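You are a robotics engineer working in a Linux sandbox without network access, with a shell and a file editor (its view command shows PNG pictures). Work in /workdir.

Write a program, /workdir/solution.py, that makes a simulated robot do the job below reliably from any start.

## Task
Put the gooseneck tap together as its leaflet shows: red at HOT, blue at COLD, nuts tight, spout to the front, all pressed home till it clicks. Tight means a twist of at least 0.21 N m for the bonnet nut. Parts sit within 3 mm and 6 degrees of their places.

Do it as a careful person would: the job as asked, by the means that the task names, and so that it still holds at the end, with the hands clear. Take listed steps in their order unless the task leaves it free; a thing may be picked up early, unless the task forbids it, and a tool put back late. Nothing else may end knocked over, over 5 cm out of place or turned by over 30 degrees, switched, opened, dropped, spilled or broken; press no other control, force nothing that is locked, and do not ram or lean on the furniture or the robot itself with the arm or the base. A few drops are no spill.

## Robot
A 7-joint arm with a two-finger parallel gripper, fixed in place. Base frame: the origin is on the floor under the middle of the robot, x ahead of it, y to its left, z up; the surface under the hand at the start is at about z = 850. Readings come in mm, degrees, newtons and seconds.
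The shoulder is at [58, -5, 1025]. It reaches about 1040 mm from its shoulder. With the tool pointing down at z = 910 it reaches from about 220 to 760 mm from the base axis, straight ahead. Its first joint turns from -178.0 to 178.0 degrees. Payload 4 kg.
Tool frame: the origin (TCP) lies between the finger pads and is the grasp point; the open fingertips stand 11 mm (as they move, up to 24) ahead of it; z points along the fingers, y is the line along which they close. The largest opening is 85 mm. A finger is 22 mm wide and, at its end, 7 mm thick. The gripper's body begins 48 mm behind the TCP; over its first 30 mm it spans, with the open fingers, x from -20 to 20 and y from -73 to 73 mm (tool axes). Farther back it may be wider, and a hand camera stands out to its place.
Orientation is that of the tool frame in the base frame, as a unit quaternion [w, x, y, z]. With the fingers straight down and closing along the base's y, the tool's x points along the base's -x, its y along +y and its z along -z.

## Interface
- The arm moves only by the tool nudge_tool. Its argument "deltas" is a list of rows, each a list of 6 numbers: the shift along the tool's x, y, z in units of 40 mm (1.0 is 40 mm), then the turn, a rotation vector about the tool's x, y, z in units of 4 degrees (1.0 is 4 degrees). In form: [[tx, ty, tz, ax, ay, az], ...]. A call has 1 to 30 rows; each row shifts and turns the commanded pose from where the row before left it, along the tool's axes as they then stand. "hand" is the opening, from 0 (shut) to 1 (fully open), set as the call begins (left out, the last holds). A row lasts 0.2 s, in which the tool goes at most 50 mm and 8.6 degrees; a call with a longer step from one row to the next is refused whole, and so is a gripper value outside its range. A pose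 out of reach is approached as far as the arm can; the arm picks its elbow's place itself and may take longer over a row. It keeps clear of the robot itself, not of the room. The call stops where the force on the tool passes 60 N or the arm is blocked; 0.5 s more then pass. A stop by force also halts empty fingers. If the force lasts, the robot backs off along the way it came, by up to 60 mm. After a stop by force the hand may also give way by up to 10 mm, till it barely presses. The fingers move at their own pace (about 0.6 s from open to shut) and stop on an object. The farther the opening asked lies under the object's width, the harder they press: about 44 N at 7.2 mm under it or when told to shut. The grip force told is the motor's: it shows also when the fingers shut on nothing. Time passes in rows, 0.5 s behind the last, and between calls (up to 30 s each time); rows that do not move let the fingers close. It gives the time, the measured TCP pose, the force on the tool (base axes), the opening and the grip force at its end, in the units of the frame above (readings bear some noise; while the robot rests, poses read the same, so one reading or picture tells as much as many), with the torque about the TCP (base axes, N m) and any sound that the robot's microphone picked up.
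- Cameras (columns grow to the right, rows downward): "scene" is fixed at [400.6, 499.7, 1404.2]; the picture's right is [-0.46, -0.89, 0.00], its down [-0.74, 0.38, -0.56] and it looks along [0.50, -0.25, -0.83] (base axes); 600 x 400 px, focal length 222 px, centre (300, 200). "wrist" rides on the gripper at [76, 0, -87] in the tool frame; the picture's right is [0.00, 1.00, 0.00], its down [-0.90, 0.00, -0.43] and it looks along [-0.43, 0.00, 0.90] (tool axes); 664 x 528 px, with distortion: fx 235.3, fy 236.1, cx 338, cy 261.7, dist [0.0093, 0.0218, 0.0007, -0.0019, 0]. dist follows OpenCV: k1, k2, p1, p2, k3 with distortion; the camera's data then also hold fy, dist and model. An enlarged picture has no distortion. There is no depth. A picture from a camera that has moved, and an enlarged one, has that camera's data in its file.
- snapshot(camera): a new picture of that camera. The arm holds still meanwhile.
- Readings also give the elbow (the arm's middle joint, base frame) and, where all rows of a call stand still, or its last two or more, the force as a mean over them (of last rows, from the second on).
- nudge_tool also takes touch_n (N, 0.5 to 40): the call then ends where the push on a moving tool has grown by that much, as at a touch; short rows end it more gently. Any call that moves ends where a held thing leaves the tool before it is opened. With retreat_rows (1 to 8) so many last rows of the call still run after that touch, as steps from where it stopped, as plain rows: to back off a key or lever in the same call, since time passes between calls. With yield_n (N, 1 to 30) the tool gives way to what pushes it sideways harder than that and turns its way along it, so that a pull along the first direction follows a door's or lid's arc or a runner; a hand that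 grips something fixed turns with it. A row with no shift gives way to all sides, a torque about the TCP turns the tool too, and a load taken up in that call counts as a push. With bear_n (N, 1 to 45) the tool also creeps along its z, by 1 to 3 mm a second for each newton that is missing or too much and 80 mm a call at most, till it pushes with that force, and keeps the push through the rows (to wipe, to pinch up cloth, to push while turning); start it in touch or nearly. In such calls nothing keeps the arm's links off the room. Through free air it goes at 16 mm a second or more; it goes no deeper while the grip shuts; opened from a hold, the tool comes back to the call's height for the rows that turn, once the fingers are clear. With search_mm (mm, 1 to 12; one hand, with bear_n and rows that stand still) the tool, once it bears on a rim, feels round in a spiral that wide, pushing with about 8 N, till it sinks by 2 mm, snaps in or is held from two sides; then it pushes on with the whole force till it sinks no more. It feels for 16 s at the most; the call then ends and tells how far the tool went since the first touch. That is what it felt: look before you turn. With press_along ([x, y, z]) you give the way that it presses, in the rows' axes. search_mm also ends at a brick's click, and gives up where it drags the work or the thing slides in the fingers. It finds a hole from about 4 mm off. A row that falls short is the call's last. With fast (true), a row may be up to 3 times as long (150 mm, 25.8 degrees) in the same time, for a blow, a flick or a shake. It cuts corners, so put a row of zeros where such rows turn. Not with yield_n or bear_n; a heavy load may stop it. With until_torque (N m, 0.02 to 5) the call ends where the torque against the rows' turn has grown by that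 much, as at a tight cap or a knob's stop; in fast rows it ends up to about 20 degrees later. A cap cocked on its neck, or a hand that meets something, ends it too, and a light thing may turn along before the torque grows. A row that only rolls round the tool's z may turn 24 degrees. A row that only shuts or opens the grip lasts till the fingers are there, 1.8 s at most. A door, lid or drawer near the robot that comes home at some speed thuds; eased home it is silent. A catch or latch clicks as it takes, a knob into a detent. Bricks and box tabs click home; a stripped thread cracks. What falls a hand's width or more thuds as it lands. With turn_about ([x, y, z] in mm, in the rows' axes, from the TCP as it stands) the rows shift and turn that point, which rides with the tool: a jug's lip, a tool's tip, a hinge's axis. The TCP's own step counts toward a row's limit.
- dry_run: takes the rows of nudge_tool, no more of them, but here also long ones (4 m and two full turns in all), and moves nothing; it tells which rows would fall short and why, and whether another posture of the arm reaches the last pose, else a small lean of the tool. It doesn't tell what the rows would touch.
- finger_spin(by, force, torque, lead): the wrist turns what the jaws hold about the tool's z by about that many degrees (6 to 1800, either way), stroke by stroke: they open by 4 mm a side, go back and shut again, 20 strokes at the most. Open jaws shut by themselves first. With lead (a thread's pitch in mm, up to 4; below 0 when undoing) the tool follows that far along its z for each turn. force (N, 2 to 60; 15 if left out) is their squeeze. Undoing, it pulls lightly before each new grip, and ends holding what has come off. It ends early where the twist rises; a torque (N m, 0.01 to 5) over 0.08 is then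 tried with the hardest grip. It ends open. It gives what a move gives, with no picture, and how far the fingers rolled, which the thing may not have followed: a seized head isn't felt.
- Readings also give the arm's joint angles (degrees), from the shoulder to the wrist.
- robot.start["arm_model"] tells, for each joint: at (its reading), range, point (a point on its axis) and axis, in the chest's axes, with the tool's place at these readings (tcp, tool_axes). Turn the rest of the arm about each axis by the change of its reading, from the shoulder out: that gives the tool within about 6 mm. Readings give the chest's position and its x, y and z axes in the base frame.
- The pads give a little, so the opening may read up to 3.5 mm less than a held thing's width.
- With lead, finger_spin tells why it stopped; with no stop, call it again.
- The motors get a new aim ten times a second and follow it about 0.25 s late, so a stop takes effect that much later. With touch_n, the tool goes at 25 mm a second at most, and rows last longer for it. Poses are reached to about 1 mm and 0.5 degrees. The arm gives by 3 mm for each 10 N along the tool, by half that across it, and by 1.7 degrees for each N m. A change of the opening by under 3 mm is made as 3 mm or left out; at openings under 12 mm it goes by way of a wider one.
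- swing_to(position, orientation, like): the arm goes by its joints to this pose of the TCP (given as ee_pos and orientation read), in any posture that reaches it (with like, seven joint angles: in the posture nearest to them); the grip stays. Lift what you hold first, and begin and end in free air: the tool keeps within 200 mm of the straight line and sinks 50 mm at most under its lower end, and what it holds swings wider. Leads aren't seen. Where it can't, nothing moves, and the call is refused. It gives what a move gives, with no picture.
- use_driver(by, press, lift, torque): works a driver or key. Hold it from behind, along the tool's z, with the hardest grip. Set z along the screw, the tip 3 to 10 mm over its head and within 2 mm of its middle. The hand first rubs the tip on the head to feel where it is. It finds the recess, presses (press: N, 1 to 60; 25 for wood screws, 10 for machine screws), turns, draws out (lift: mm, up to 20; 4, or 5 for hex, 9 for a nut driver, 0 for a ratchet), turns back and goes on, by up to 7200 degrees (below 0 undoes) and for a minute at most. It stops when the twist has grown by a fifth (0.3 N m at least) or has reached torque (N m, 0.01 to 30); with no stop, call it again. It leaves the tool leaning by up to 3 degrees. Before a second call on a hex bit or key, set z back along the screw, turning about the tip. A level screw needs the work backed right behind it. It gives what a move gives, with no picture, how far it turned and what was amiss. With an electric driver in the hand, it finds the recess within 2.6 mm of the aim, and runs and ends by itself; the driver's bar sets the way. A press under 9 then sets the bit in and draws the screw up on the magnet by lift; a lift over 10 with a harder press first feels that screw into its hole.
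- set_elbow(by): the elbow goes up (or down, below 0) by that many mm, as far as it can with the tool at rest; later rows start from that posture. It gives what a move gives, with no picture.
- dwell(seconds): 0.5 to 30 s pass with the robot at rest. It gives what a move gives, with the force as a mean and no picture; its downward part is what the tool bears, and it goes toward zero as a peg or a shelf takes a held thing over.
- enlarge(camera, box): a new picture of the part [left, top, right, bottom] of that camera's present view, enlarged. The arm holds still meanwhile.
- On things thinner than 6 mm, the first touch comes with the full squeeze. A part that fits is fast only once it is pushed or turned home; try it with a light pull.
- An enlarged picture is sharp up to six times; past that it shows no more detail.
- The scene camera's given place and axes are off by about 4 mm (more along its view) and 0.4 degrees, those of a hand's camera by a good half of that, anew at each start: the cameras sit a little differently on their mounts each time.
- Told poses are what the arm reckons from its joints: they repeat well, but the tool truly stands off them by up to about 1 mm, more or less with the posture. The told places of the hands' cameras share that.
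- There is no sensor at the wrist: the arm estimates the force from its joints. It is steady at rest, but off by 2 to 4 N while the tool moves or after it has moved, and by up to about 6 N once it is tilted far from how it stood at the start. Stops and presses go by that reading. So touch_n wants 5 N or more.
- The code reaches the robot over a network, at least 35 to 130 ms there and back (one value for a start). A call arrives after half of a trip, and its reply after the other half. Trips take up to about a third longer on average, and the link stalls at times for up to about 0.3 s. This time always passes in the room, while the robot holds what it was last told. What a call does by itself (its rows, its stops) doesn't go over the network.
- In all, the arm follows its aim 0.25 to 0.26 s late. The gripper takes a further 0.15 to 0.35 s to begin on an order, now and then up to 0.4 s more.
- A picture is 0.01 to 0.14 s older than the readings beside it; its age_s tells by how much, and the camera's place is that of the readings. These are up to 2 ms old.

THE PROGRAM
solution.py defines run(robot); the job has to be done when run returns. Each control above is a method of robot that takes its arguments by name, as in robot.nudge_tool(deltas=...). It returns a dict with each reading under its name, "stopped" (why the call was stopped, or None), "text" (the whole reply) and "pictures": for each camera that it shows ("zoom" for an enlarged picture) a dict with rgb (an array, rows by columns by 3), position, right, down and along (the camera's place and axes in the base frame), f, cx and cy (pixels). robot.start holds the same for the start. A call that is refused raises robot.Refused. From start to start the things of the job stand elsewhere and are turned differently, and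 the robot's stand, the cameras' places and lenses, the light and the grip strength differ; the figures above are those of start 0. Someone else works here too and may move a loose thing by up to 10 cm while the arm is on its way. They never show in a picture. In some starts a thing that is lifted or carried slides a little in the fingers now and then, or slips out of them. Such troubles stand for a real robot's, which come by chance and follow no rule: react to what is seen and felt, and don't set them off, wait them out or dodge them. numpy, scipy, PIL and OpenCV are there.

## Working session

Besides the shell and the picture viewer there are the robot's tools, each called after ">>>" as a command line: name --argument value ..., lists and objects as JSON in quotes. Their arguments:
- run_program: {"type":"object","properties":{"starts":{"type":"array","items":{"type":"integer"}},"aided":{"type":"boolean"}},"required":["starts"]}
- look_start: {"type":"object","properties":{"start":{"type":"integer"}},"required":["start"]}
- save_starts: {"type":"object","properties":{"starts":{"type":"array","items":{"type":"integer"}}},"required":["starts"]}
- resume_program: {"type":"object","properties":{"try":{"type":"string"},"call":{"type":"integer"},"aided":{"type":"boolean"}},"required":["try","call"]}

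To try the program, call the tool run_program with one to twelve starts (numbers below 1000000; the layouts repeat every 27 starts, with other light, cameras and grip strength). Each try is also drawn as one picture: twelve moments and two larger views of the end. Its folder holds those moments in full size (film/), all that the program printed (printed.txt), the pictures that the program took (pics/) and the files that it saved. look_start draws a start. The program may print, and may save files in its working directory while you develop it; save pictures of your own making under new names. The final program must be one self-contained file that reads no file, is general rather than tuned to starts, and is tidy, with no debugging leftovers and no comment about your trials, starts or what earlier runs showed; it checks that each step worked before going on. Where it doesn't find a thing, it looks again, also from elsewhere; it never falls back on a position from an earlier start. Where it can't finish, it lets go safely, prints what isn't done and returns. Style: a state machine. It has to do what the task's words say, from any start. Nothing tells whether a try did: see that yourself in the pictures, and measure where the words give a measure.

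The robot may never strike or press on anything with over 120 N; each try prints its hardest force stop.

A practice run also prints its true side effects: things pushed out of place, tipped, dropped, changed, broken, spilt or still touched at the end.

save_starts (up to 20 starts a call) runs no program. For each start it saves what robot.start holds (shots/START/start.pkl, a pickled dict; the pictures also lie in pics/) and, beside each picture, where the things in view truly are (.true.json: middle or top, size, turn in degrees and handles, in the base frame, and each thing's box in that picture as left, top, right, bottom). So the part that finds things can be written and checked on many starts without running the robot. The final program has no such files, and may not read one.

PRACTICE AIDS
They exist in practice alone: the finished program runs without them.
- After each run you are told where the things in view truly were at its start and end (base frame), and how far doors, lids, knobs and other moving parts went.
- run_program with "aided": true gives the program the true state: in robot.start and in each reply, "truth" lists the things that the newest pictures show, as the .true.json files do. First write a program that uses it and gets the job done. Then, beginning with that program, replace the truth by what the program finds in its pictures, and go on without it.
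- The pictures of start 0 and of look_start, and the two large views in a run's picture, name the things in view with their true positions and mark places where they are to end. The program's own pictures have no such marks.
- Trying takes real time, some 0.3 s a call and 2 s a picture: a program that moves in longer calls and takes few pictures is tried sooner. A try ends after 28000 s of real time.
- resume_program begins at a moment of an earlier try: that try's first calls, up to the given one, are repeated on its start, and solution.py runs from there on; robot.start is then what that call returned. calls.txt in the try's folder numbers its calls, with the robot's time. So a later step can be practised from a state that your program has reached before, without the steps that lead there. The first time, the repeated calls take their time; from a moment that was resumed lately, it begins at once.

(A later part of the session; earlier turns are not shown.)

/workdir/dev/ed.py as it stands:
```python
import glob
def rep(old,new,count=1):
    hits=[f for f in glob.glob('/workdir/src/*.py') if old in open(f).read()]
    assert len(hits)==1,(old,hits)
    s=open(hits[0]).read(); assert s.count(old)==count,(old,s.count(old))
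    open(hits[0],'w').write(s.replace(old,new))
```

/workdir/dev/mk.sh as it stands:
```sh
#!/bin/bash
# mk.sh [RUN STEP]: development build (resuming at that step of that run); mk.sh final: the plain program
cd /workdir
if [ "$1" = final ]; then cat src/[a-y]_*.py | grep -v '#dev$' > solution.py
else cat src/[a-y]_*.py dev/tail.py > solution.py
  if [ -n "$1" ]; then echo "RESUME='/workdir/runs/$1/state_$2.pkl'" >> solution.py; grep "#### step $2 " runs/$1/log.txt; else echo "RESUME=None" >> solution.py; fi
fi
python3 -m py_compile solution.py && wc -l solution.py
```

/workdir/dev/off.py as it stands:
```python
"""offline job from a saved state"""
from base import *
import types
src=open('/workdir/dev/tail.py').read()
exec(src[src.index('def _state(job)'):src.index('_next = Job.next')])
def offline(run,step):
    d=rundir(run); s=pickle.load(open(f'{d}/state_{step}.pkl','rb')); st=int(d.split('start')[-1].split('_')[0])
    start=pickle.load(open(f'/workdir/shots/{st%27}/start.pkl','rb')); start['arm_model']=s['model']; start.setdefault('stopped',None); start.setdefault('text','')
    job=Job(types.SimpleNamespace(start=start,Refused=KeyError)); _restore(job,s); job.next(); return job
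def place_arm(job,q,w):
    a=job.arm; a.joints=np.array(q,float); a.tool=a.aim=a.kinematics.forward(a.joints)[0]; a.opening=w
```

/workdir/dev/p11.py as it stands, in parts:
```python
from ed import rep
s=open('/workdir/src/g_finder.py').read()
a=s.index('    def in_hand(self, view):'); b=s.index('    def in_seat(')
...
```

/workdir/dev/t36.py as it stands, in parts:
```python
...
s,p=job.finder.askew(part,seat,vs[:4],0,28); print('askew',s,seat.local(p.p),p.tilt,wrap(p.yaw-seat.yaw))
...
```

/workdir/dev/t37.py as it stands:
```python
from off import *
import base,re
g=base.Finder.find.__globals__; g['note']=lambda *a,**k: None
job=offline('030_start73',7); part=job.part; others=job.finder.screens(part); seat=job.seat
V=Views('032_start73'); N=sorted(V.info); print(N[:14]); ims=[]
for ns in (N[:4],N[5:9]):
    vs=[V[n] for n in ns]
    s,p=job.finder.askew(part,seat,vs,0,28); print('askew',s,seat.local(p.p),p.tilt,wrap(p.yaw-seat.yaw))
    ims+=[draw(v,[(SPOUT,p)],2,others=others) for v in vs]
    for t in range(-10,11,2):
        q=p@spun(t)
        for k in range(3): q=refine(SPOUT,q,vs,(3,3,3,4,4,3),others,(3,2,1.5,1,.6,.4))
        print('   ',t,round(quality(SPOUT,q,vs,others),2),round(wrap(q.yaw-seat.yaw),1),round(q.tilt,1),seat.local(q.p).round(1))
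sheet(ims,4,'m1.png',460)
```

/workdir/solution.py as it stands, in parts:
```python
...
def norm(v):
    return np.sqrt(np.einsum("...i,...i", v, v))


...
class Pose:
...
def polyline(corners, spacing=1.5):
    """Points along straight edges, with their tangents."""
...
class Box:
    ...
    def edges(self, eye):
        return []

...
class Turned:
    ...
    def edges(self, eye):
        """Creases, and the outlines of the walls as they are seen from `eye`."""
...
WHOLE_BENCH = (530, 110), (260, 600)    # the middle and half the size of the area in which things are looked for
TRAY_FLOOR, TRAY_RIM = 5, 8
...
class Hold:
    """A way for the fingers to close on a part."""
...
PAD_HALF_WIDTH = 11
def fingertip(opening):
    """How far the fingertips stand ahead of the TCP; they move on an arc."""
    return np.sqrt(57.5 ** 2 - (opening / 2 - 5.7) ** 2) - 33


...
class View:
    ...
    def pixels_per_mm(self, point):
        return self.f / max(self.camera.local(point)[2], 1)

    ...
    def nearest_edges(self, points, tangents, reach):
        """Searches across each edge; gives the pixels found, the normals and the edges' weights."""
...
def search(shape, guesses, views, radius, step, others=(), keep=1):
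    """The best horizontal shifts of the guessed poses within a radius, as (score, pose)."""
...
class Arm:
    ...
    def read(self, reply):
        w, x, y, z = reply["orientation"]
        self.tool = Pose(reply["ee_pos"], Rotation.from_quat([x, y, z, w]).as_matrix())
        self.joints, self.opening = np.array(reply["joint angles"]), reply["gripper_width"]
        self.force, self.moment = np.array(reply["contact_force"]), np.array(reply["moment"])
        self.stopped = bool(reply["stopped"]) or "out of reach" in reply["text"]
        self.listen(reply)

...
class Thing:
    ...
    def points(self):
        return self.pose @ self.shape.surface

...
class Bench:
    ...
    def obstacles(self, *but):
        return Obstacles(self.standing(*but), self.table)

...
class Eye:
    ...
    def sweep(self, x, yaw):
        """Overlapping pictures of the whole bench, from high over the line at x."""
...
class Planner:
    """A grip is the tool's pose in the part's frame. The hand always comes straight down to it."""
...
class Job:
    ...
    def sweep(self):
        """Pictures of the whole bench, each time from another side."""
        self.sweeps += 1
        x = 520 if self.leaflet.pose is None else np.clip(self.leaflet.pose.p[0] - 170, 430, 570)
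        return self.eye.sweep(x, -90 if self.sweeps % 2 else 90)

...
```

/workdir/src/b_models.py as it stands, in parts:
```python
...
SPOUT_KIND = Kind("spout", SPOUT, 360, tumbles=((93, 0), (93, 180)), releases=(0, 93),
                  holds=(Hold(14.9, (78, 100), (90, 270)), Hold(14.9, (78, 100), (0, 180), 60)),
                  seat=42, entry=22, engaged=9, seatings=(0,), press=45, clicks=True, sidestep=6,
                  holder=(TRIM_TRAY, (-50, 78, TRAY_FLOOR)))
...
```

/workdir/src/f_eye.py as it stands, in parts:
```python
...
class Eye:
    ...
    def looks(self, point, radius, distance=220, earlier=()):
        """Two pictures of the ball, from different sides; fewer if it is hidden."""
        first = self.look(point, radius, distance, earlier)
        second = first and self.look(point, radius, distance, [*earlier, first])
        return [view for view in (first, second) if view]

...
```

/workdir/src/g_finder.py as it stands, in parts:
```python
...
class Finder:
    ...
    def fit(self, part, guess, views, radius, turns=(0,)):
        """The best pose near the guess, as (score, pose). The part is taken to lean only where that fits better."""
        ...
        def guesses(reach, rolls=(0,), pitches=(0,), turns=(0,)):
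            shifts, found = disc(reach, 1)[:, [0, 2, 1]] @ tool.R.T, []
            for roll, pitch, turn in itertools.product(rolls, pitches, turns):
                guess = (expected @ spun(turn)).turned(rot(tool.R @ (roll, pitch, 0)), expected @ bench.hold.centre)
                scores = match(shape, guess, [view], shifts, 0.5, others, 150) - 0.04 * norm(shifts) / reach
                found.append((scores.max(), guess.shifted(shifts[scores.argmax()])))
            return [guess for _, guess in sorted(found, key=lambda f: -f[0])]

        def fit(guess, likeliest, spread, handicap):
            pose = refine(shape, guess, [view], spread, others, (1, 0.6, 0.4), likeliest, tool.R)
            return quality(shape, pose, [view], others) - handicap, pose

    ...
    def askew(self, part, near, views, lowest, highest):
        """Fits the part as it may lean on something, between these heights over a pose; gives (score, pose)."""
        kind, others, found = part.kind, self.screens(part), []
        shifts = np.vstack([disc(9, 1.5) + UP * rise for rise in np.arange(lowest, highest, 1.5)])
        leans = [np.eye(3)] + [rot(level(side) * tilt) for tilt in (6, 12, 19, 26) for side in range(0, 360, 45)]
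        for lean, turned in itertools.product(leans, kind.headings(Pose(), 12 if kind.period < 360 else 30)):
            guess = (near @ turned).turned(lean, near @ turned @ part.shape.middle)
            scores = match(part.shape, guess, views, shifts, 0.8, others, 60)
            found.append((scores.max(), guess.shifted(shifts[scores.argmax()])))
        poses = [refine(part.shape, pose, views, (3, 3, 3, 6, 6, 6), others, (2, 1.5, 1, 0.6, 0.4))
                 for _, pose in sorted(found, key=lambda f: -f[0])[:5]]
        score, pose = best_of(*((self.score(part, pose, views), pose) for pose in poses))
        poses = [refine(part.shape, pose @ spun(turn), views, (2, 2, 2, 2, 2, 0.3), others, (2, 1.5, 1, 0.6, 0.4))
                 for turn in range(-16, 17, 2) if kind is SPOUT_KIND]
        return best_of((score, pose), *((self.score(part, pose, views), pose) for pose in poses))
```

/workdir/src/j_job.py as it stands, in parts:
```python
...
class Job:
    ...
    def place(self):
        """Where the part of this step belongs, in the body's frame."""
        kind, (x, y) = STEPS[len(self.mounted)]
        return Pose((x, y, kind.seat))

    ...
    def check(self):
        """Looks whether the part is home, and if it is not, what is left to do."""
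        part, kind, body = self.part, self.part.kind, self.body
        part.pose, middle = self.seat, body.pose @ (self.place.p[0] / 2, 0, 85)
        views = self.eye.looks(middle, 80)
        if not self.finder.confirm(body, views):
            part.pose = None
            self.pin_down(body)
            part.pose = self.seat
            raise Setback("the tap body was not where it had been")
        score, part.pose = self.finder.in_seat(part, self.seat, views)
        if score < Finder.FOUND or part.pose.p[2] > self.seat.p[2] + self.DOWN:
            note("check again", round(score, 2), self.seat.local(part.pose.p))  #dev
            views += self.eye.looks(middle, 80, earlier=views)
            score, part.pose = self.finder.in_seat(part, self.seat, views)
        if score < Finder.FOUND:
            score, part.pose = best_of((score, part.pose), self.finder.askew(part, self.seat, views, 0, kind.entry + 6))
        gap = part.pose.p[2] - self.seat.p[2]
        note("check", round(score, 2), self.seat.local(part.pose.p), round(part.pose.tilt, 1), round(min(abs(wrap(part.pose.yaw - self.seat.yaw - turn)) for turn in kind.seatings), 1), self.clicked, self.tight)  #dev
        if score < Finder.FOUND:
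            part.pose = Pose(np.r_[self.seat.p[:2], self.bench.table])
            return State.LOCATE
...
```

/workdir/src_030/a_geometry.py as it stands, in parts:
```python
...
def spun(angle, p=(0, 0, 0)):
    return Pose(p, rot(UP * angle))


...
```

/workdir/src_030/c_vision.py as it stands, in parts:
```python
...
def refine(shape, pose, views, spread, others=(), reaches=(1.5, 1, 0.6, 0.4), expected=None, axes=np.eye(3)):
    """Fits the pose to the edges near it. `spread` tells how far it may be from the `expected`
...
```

View /workdir/dev/m1.png

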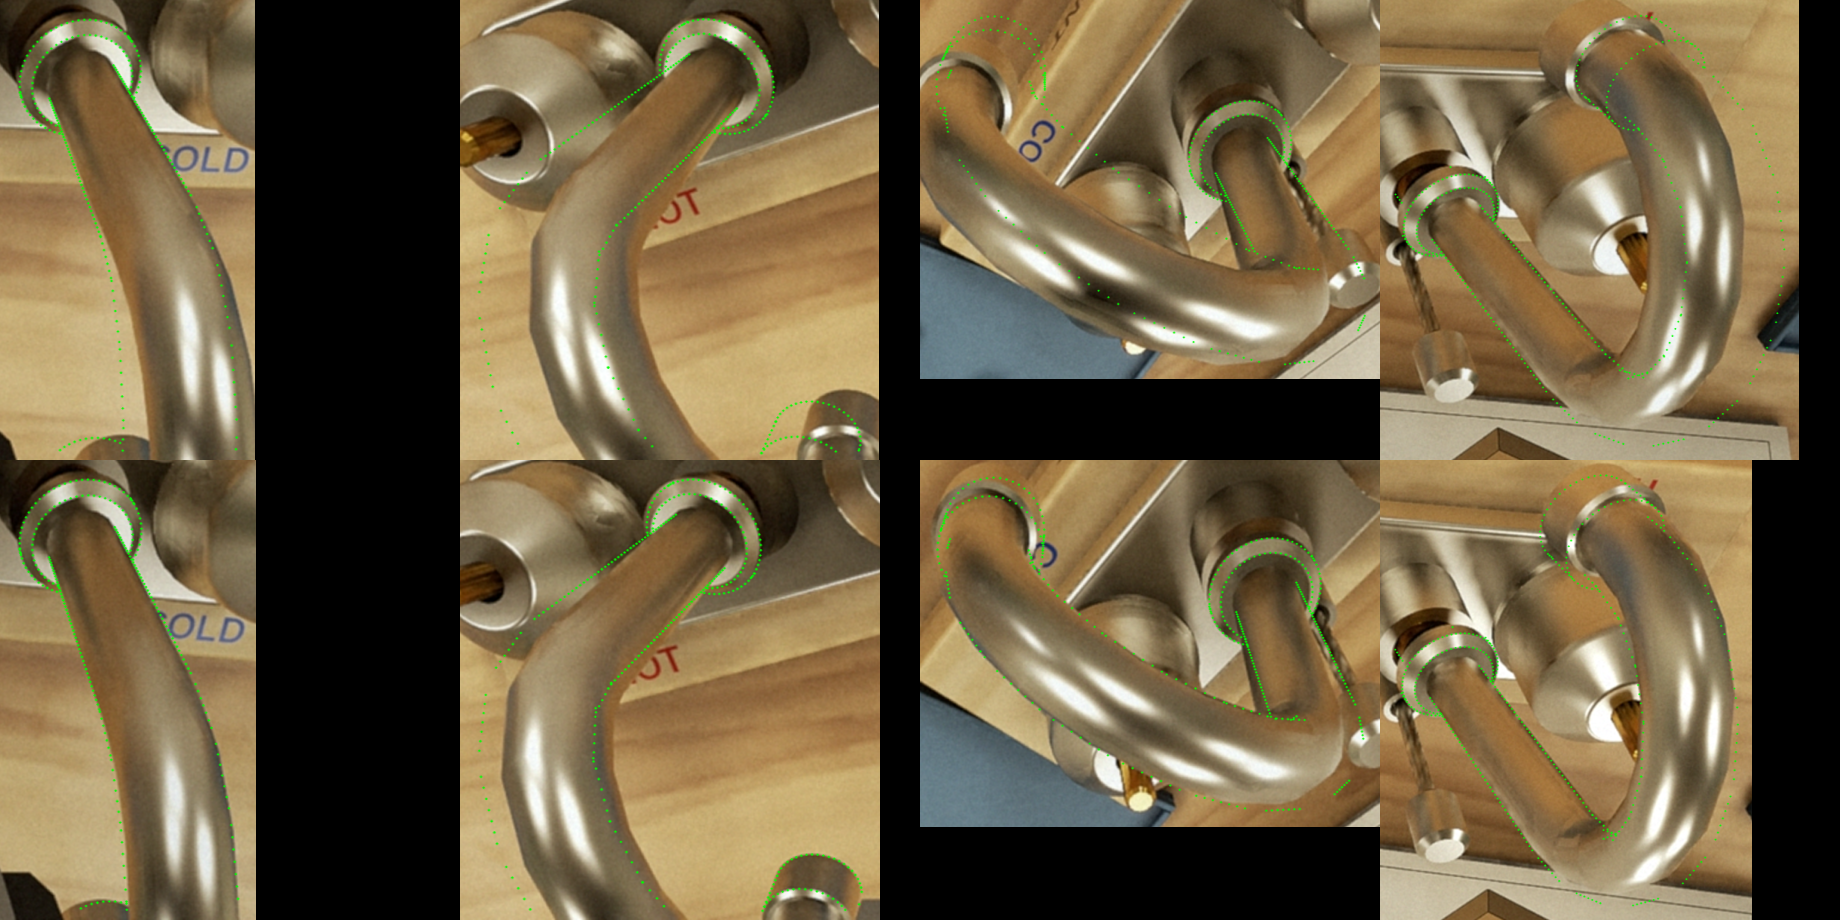

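```bash
cd /workdir/dev; cat > e44.py <<'EOF'
from ed import rep
rep('''        poses = [refine(part.shape, pose @ spun(turn), views, (2, 2, 2, 2, 2, 0.3), others, (2, 1.5, 1, 0.6, 0.4))
                 for turn in range(-16, 17, 2) if kind is SPOUT_KIND]
''','''        poses = [refine(part.shape, pose @ spun(turn), views, (3, 3, 3, 6, 6, 6), others, (3, 2, 1.5, 1, 0.6, 0.4) * 3)
                 for turn in (range(-18, 19, 3) if kind is SPOUT_KIND else (0,))]
''')
rep('''        part.pose, middle = self.seat, body.pose @ (self.place.p[0] / 2, 0, 85)
        views = self.eye.looks(middle, 80)
''','''        middle, radius = ((0, -20, 110), 105) if kind is SPOUT_KIND else ((self.place.p[0] / 2, 0, 85), 80)
        part.pose, middle = self.seat, body.pose @ middle
        views = self.eye.looks(middle, radius, 2.75 * radius)
''')
rep("views += self.eye.looks(middle, 80, earlier=views)","views += self.eye.looks(middle, radius, 2.75 * radius, views)")
EOF
python e44.py; sed -i 's/for t in range(-10,11,2):/for t in ():/' t37.py; time python t37.py; python t36.py | head -1
```

```text
[2, 4, 6, 9, 13, 18, 20, 22, 25, 30, 37, 38, 54, 56]
askew 0.6941893544419202 [ 0.2   1.19 12.5 ] 9.891506722842106 9.885628980906375
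askew 0.6476177634490178 [ 0.15  1.12 12.71] 9.989971868755752 10.15908609704303
askew 0.6272499064838375 [ 0.18  1.08 12.75] 11.305929749204315 9.375269624266252
real	1m31.313s
user	1m33.068s
sys	0m1.071s
Traceback (most recent call last):
  File "/workdir/dev/t36.py", line 16, in <module>
    print(run[-2:],m[1],*out,flush=True)
    ~~~~~^^^^^^^^^^^^^^^^^^^^^^^^^^^^^^^
BrokenPipeError: [Errno 32] Broken pipe
Exception ignored on flushing sys.stdout:
BrokenPipeError: [Errno 32] Broken pipe
```

```bash
cd /workdir/dev; cat > e45.py <<'EOF'
from ed import rep
rep('''                 for turn in (range(-18, 19, 3) if kind is SPOUT_KIND else (0,))]
''','''                 for turn in range(-18, 19, 3) if kind is SPOUT_KIND]    # its long neck needs a finer fit
''')
EOF
python e45.py; cd ..; dev/mk.sh final; python3 -m pyflakes solution.py 2>&1 | head; awk 'length>120{print FILENAME": "FNR": "length}' solution.py; grep -nE "note\(|#dev|open\(|start [0-9]|trial|run [0-9]" solution.py; python3 - <<'EOF'
import ast,re,collections
s=open('/workdir/solution.py').read(); t=ast.parse(s)
words=collections.Counter(re.findall(r'\w+',s))
for n in ast.walk(t):
    if isinstance(n,(ast.FunctionDef,ast.ClassDef)) and words[n.name]<2: print('unused def',n.name)
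    if isinstance(n,ast.Name) and isinstance(n.ctx,ast.Store) and words[n.id]<2: print('unused name',n.id)
    if isinstance(n,ast.Attribute) and isinstance(n.ctx,ast.Store) and len(re.findall(r'\.'+n.attr+r'\b',s))<2: print('unused attr',n.attr)
    if isinstance(n,ast.FunctionDef):
        names=collections.Counter(x.id for x in ast.walk(n) if isinstance(x,ast.Name) and isinstance(x.ctx,ast.Load))
        for x in ast.walk(n):
            if isinstance(x,ast.Name) and isinstance(x.ctx,ast.Store) and not names[x.id] and x.id!='_': print('unused local',n.name,x.id)
        for a in n.args.args:
            if not names[a.arg] and a.arg!='self': print('unused arg',n.name,a.arg)
EOF
```

```text
1965 solution.py
python3.13: No module named pyflakes
solution.py: 275: 122
solution.py: 289: 125
solution.py: 324: 121
solution.py: 417: 123
solution.py: 543: 122
solution.py: 564: 123
solution.py: 776: 121
solution.py: 946: 124
solution.py: 970: 122
solution.py: 1109: 123
solution.py: 1168: 128
solution.py: 1280: 125
solution.py: 1328: 126
solution.py: 1550: 123
solution.py: 1641: 124
solution.py: 1905: 122
1222:            trials = [(Pose(np.r_[flat.p[:2], self.bench.table], flat.R), (5, 5, 0.1, 0.02, 0.02, 10), 0)]
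1224:            trials = [(start, (5, 5, 1, 2, 2, 10), 0)]
1226:            trials = [(flat, (5, 5, 3, 0.1, 0.1, 10), 0), (start, (5, 5, 3, 6, 6, 10), 0.04)]
1228:        for pose, spread, handicap in trials:
unused def __matmul__
unused arg edges eye
unused arg surface spacing
unused def survey
unused def locate
unused def pick
unused def set_down
unused def insert
unused def screw
unused def check
unused def inspect
unused def recover
unused def give_up
unused attr force
```

```bash
cd /workdir; awk 'length>120{print FNR": "$0}' solution.py; grep -n "\.force" solution.py dev/tail.py | cut -c1-120
```

```text
275:     plate = [polyline([(-64, y, 40), (50, y, 40)], 3) for y in (-26, 26)] + [polyline([(-78, -12, 40), (-78, 12, 40)], 3)]
289:     hub = Turned([(4.2, 13), (4.2, 0), (9.5, 0), (9.5, 24), (6.5, 24), (5.4, 23), (5.4, 18)], (1, 2, 3, 4, 5), paint="metal")
324: BELL = Shape([Turned([(4.8, 42), (9, 42), (18, 31), (18, 0), (23.2, 0), (23.2, 2.9), (21.7, 5), (21.7, 32.4), (10.9, 45),
417:                    holds=(Hold(34.8, (3, 17), (45, 135, 225, 315), give=20), Hold(55.2, (9.5, 16), (0, 90, 180, 270), 60)),
543:         """Which points lie in the picture, hidden neither by the hand nor by `things`; they are on the first of these."""
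564:         """For each shift and each of these edge points: how much the picture has such an edge, and whether it is in it."""
776:         return -np.inf if joints is None else min((joints - self.limits[:, 0]).min(), (self.limits[:, 1] - joints).min())
946:         self.held, self.hold, self.grasp = None, None, None    # the part in the hand, how, and its pose in the tool's frame
970:         trays = [(tray, *size) for tray in self.trays.values() for size in ((131, 126, TRAY_RIM), (126, 121, TRAY_FLOOR))]
1109:         screens = obstacles.points[(norm(obstacles.points - point) > radius) & (obstacles.points[:, 2] > point[2])] - point
1168:                 edges.append((points, *view.nearest_edges(pose @ points, tangents @ pose.R.T, reach * view.pixels_per_mm(top))))
1280:                 score, pose = self.fit(part, search(part.shape, rolled, views, 0.5, 0.5, self.screens(part))[0][1], views, 1)
1328:             fits += [fit(guess, guess, loose, 0.18) for guess in guesses(10 + shape.radius / 3, rolls, range(-25, 26, 5))[:5]]
1550:         self.eye, self.finder, self.planner = Eye(self.arm, self.bench), Finder(self.bench, self.body), Planner(self.bench)
1641:             views = self.sweep() if area is WHOLE_BENCH else self.eye.looks(np.r_[area[0], self.bench.table + 20], 130, 340)
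1905:             tools = [Pose(top, R) @ Pose((np.sign(R[2, 0].round(2)) * (PAD_HALF_WIDTH - 2), 0, -fingertip(0) - lean / 25))
solution.py:811:        self.force, self.moment = np.array(reply["contact_force"]), np.array(reply["moment"])
dev/tail.py:23:    note('.', control[:6], str(k).replace("'", ""), f"p={self.tool.p} yaw={self.tool.yaw:.0f} tilt={180 -
```

```bash
cd /workdir/dev; cat > e46.py <<'EOF'
from ed import rep
rep('''    plate = [polyline([(-64, y, 40), (50, y, 40)], 3) for y in (-26, 26)] + [polyline([(-78, -12, 40), (-78, 12, 40)], 3)]
''','''    plate = [polyline([(-64, y, 40), (50, y, 40)], 3) for y in (-26, 26)]
    plate.append(polyline([(-78, -12, 40), (-78, 12, 40)], 3))
''')
rep('''(5.4, 23), (5.4, 18)], (1, 2, 3, 4, 5), paint="metal")''','''(5.4, 23), (5.4, 18)],
                 (1, 2, 3, 4, 5), paint="metal")''')
rep('''(21.7, 32.4), (10.9, 45),
                      (4.8, 45),''','''(21.7, 32.4),
                      (10.9, 45), (4.8, 45),''')
rep('''give=20), Hold(55.2,''','''give=20),
                          Hold(55.2,''')
rep('"""Which points lie in the picture, hidden neither by the hand nor by `things`; they are on the first of these."""',
    '"""Which points are in the picture, hidden neither by the hand nor by `things`; they lie on the first one."""')
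rep('"""For each shift and each of these edge points: how much the picture has such an edge, and whether it is in it."""',
    '"""For each shift and edge point: how much the picture has such an edge there, and whether it is in view."""')
rep('''        return -np.inf if joints is None else min((joints - self.limits[:, 0]).min(), (self.limits[:, 1] - joints).min())
''','''        return -np.inf if joints is None else np.minimum(joints - self.limits[:, 0], self.limits[:, 1] - joints).min()
''')
rep('''        self.held, self.hold, self.grasp = None, None, None    # the part''','''        self.held = self.hold = self.grasp = None    # the part''')
rep('''        trays = [(tray, *size) for tray in self.trays.values() for size in ((131, 126, TRAY_RIM), (126, 121, TRAY_FLOOR))]
''','''        levels = (131, 126, TRAY_RIM), (126, 121, TRAY_FLOOR)
        trays = [(tray, *size) for tray in self.trays.values() for size in levels]
''')
rep('''        screens = obstacles.points[(norm(obstacles.points - point) > radius) & (obstacles.points[:, 2] > point[2])] - point
''','''        around = obstacles.points - point
        screens = around[(norm(around) > radius) & (around[:, 2] > 0)]
''')
rep('''                edges.append((points, *view.nearest_edges(pose @ points, tangents @ pose.R.T, reach * view.pixels_per_mm(top))))
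''','''                found = view.nearest_edges(pose @ points, tangents @ pose.R.T, reach * view.pixels_per_mm(top))
                edges.append((points, *found))
''')
rep('''                score, pose = self.fit(part, search(part.shape, rolled, views, 0.5, 0.5, self.screens(part))[0][1], views, 1)
''','''                pose = search(part.shape, rolled, views, 0.5, 0.5, self.screens(part))[0][1]
                score, pose = self.fit(part, pose, views, 1)
''')
rep('''            fits += [fit(guess, guess, loose, 0.18) for guess in guesses(10 + shape.radius / 3, rolls, range(-25, 26, 5))[:5]]
''','''            farther = guesses(10 + shape.radius / 3, rolls, range(-25, 26, 5))
            fits += [fit(guess, guess, loose, 0.18) for guess in farther[:5]]
''')
rep('''        self.eye, self.finder, self.planner = Eye(self.arm, self.bench), Finder(self.bench, self.body), Planner(self.bench)
''','''        self.eye, self.finder = Eye(self.arm, self.bench), Finder(self.bench, self.body)
        self.planner = Planner(self.bench)
''')
rep('''            views = self.sweep() if area is WHOLE_BENCH else self.eye.looks(np.r_[area[0], self.bench.table + 20], 130, 340)
''','''            middle = np.r_[area[0], self.bench.table + 20]
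            views = self.sweep() if area is WHOLE_BENCH else self.eye.looks(middle, 130, 340)
''')
rep('''            tools = [Pose(top, R) @ Pose((np.sign(R[2, 0].round(2)) * (PAD_HALF_WIDTH - 2), 0, -fingertip(0) - lean / 25))
                     for R in axes]
''','''            edge, reach = PAD_HALF_WIDTH - 2, fingertip(0) + lean / 25
            tools = [Pose(top, R) @ Pose((np.sign(R[2, 0].round(2)) * edge, 0, -reach)) for R in axes]
''')
rep('''        self.force, self.moment = np.array(reply["contact_force"]), np.array(reply["moment"])
''','''        self.moment = np.array(reply["moment"])
        self.force = np.array(reply["contact_force"])  #dev
''')
s=open('/workdir/src/g_finder.py').read().replace('trials','starts'); open('/workdir/src/g_finder.py','w').write(s)
EOF
python e46.py; cd ..; dev/mk.sh final; awk 'length>120{print FNR": "$0}' solution.py; sed -n '/    def fit(self, part/,/return best_of/p' solution.py; cp -r src src_033; cd dev; python t32.py 030_start65 030_start72 | cut -c1-200
```

```text
1975 solution.py
    def fit(self, part, guess, views, radius, turns=(0,)):
        """The best pose near the guess, as (score, pose). The part is taken to lean only where that fits better."""
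        shape, middle, others = part.shape, guess @ part.shape.middle, self.screens(part)
        views = [v for v in views if v.inside(v.project(middle), 8)]
        views = sorted(views, key=lambda v: norm(v.camera.p - middle))[:4]
        guesses = [guess.turned(rot(UP * turn), middle) for turn in turns]
        start = search(shape, guesses, views, radius, max(1, radius / 8), others)[0][1]
        lean = min((start.tilt - rest.tilt for rest in part.kind.rests), key=abs)
        flat = start.turned(rot(unit(np.cross(UP, start.axis)) * -lean), start @ shape.middle)
        if not part.kind.holds:
            starts = [(Pose(np.r_[flat.p[:2], self.bench.table], flat.R), (5, 5, 0.1, 0.02, 0.02, 10), 0)]
        elif part.kind.holder and start.tilt < 20:
            starts = [(start, (5, 5, 1, 2, 2, 10), 0)]
        else:
            starts = [(flat, (5, 5, 3, 0.1, 0.1, 10), 0), (start, (5, 5, 3, 6, 6, 10), 0.04)]
        fits = []
        for pose, spread, handicap in starts:
            pose = refine(shape, pose, views, spread, others, (2, 1.5, 1, 0.6, 0.4))
            if part.kind.holds and self.bench.outside(pose @ shape.middle) > 20:
                handicap += 0.18    # for there, unknown things may look like it
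            fits.append((self.score(part, pose, views) - handicap, pose))
        return best_of(*fits)
65 ....
   4 n161 0.54 d[ 0.2 -0.1 -1.7] a[-0.1  0.4  0.7] old [0.56,[0.3,-0.1,-0.4],[-0.1,0.1,0.],0.54,[-0.2,-0.1,-0.9],[-0.1,-0.2,-0.3],0.46,[0.4,0.3,-1.2],[-0.8,-0.,0.]]......
72 ..
   2 n102 0.77 d[ 0.4 -0.  -6. ] a[-0.  -0.2  0.1] old [0.07,[-0.3,0.1,-0.1],[0.,0.,-0.4],0.77,[-0.4,-0.,-5.5],[-0.,-0.1,-0.],0.68,[-0.5,-0.1,-5.3],[0.1,-0.5,0.]]....
   8 n292 0.52 d[ 0.4  1.4 -0.8] a[-5.7 -0.1  0.1] old [0.32,[0.3,-0.2,0.2],[-0.1,-0.,0.2],0.28,[1.,-0.2,-0.5],[-0.1,0.,0.6],0.52,[1.1,1.4,-0.7],[-5.5,-0.1,-0.1]]...
```

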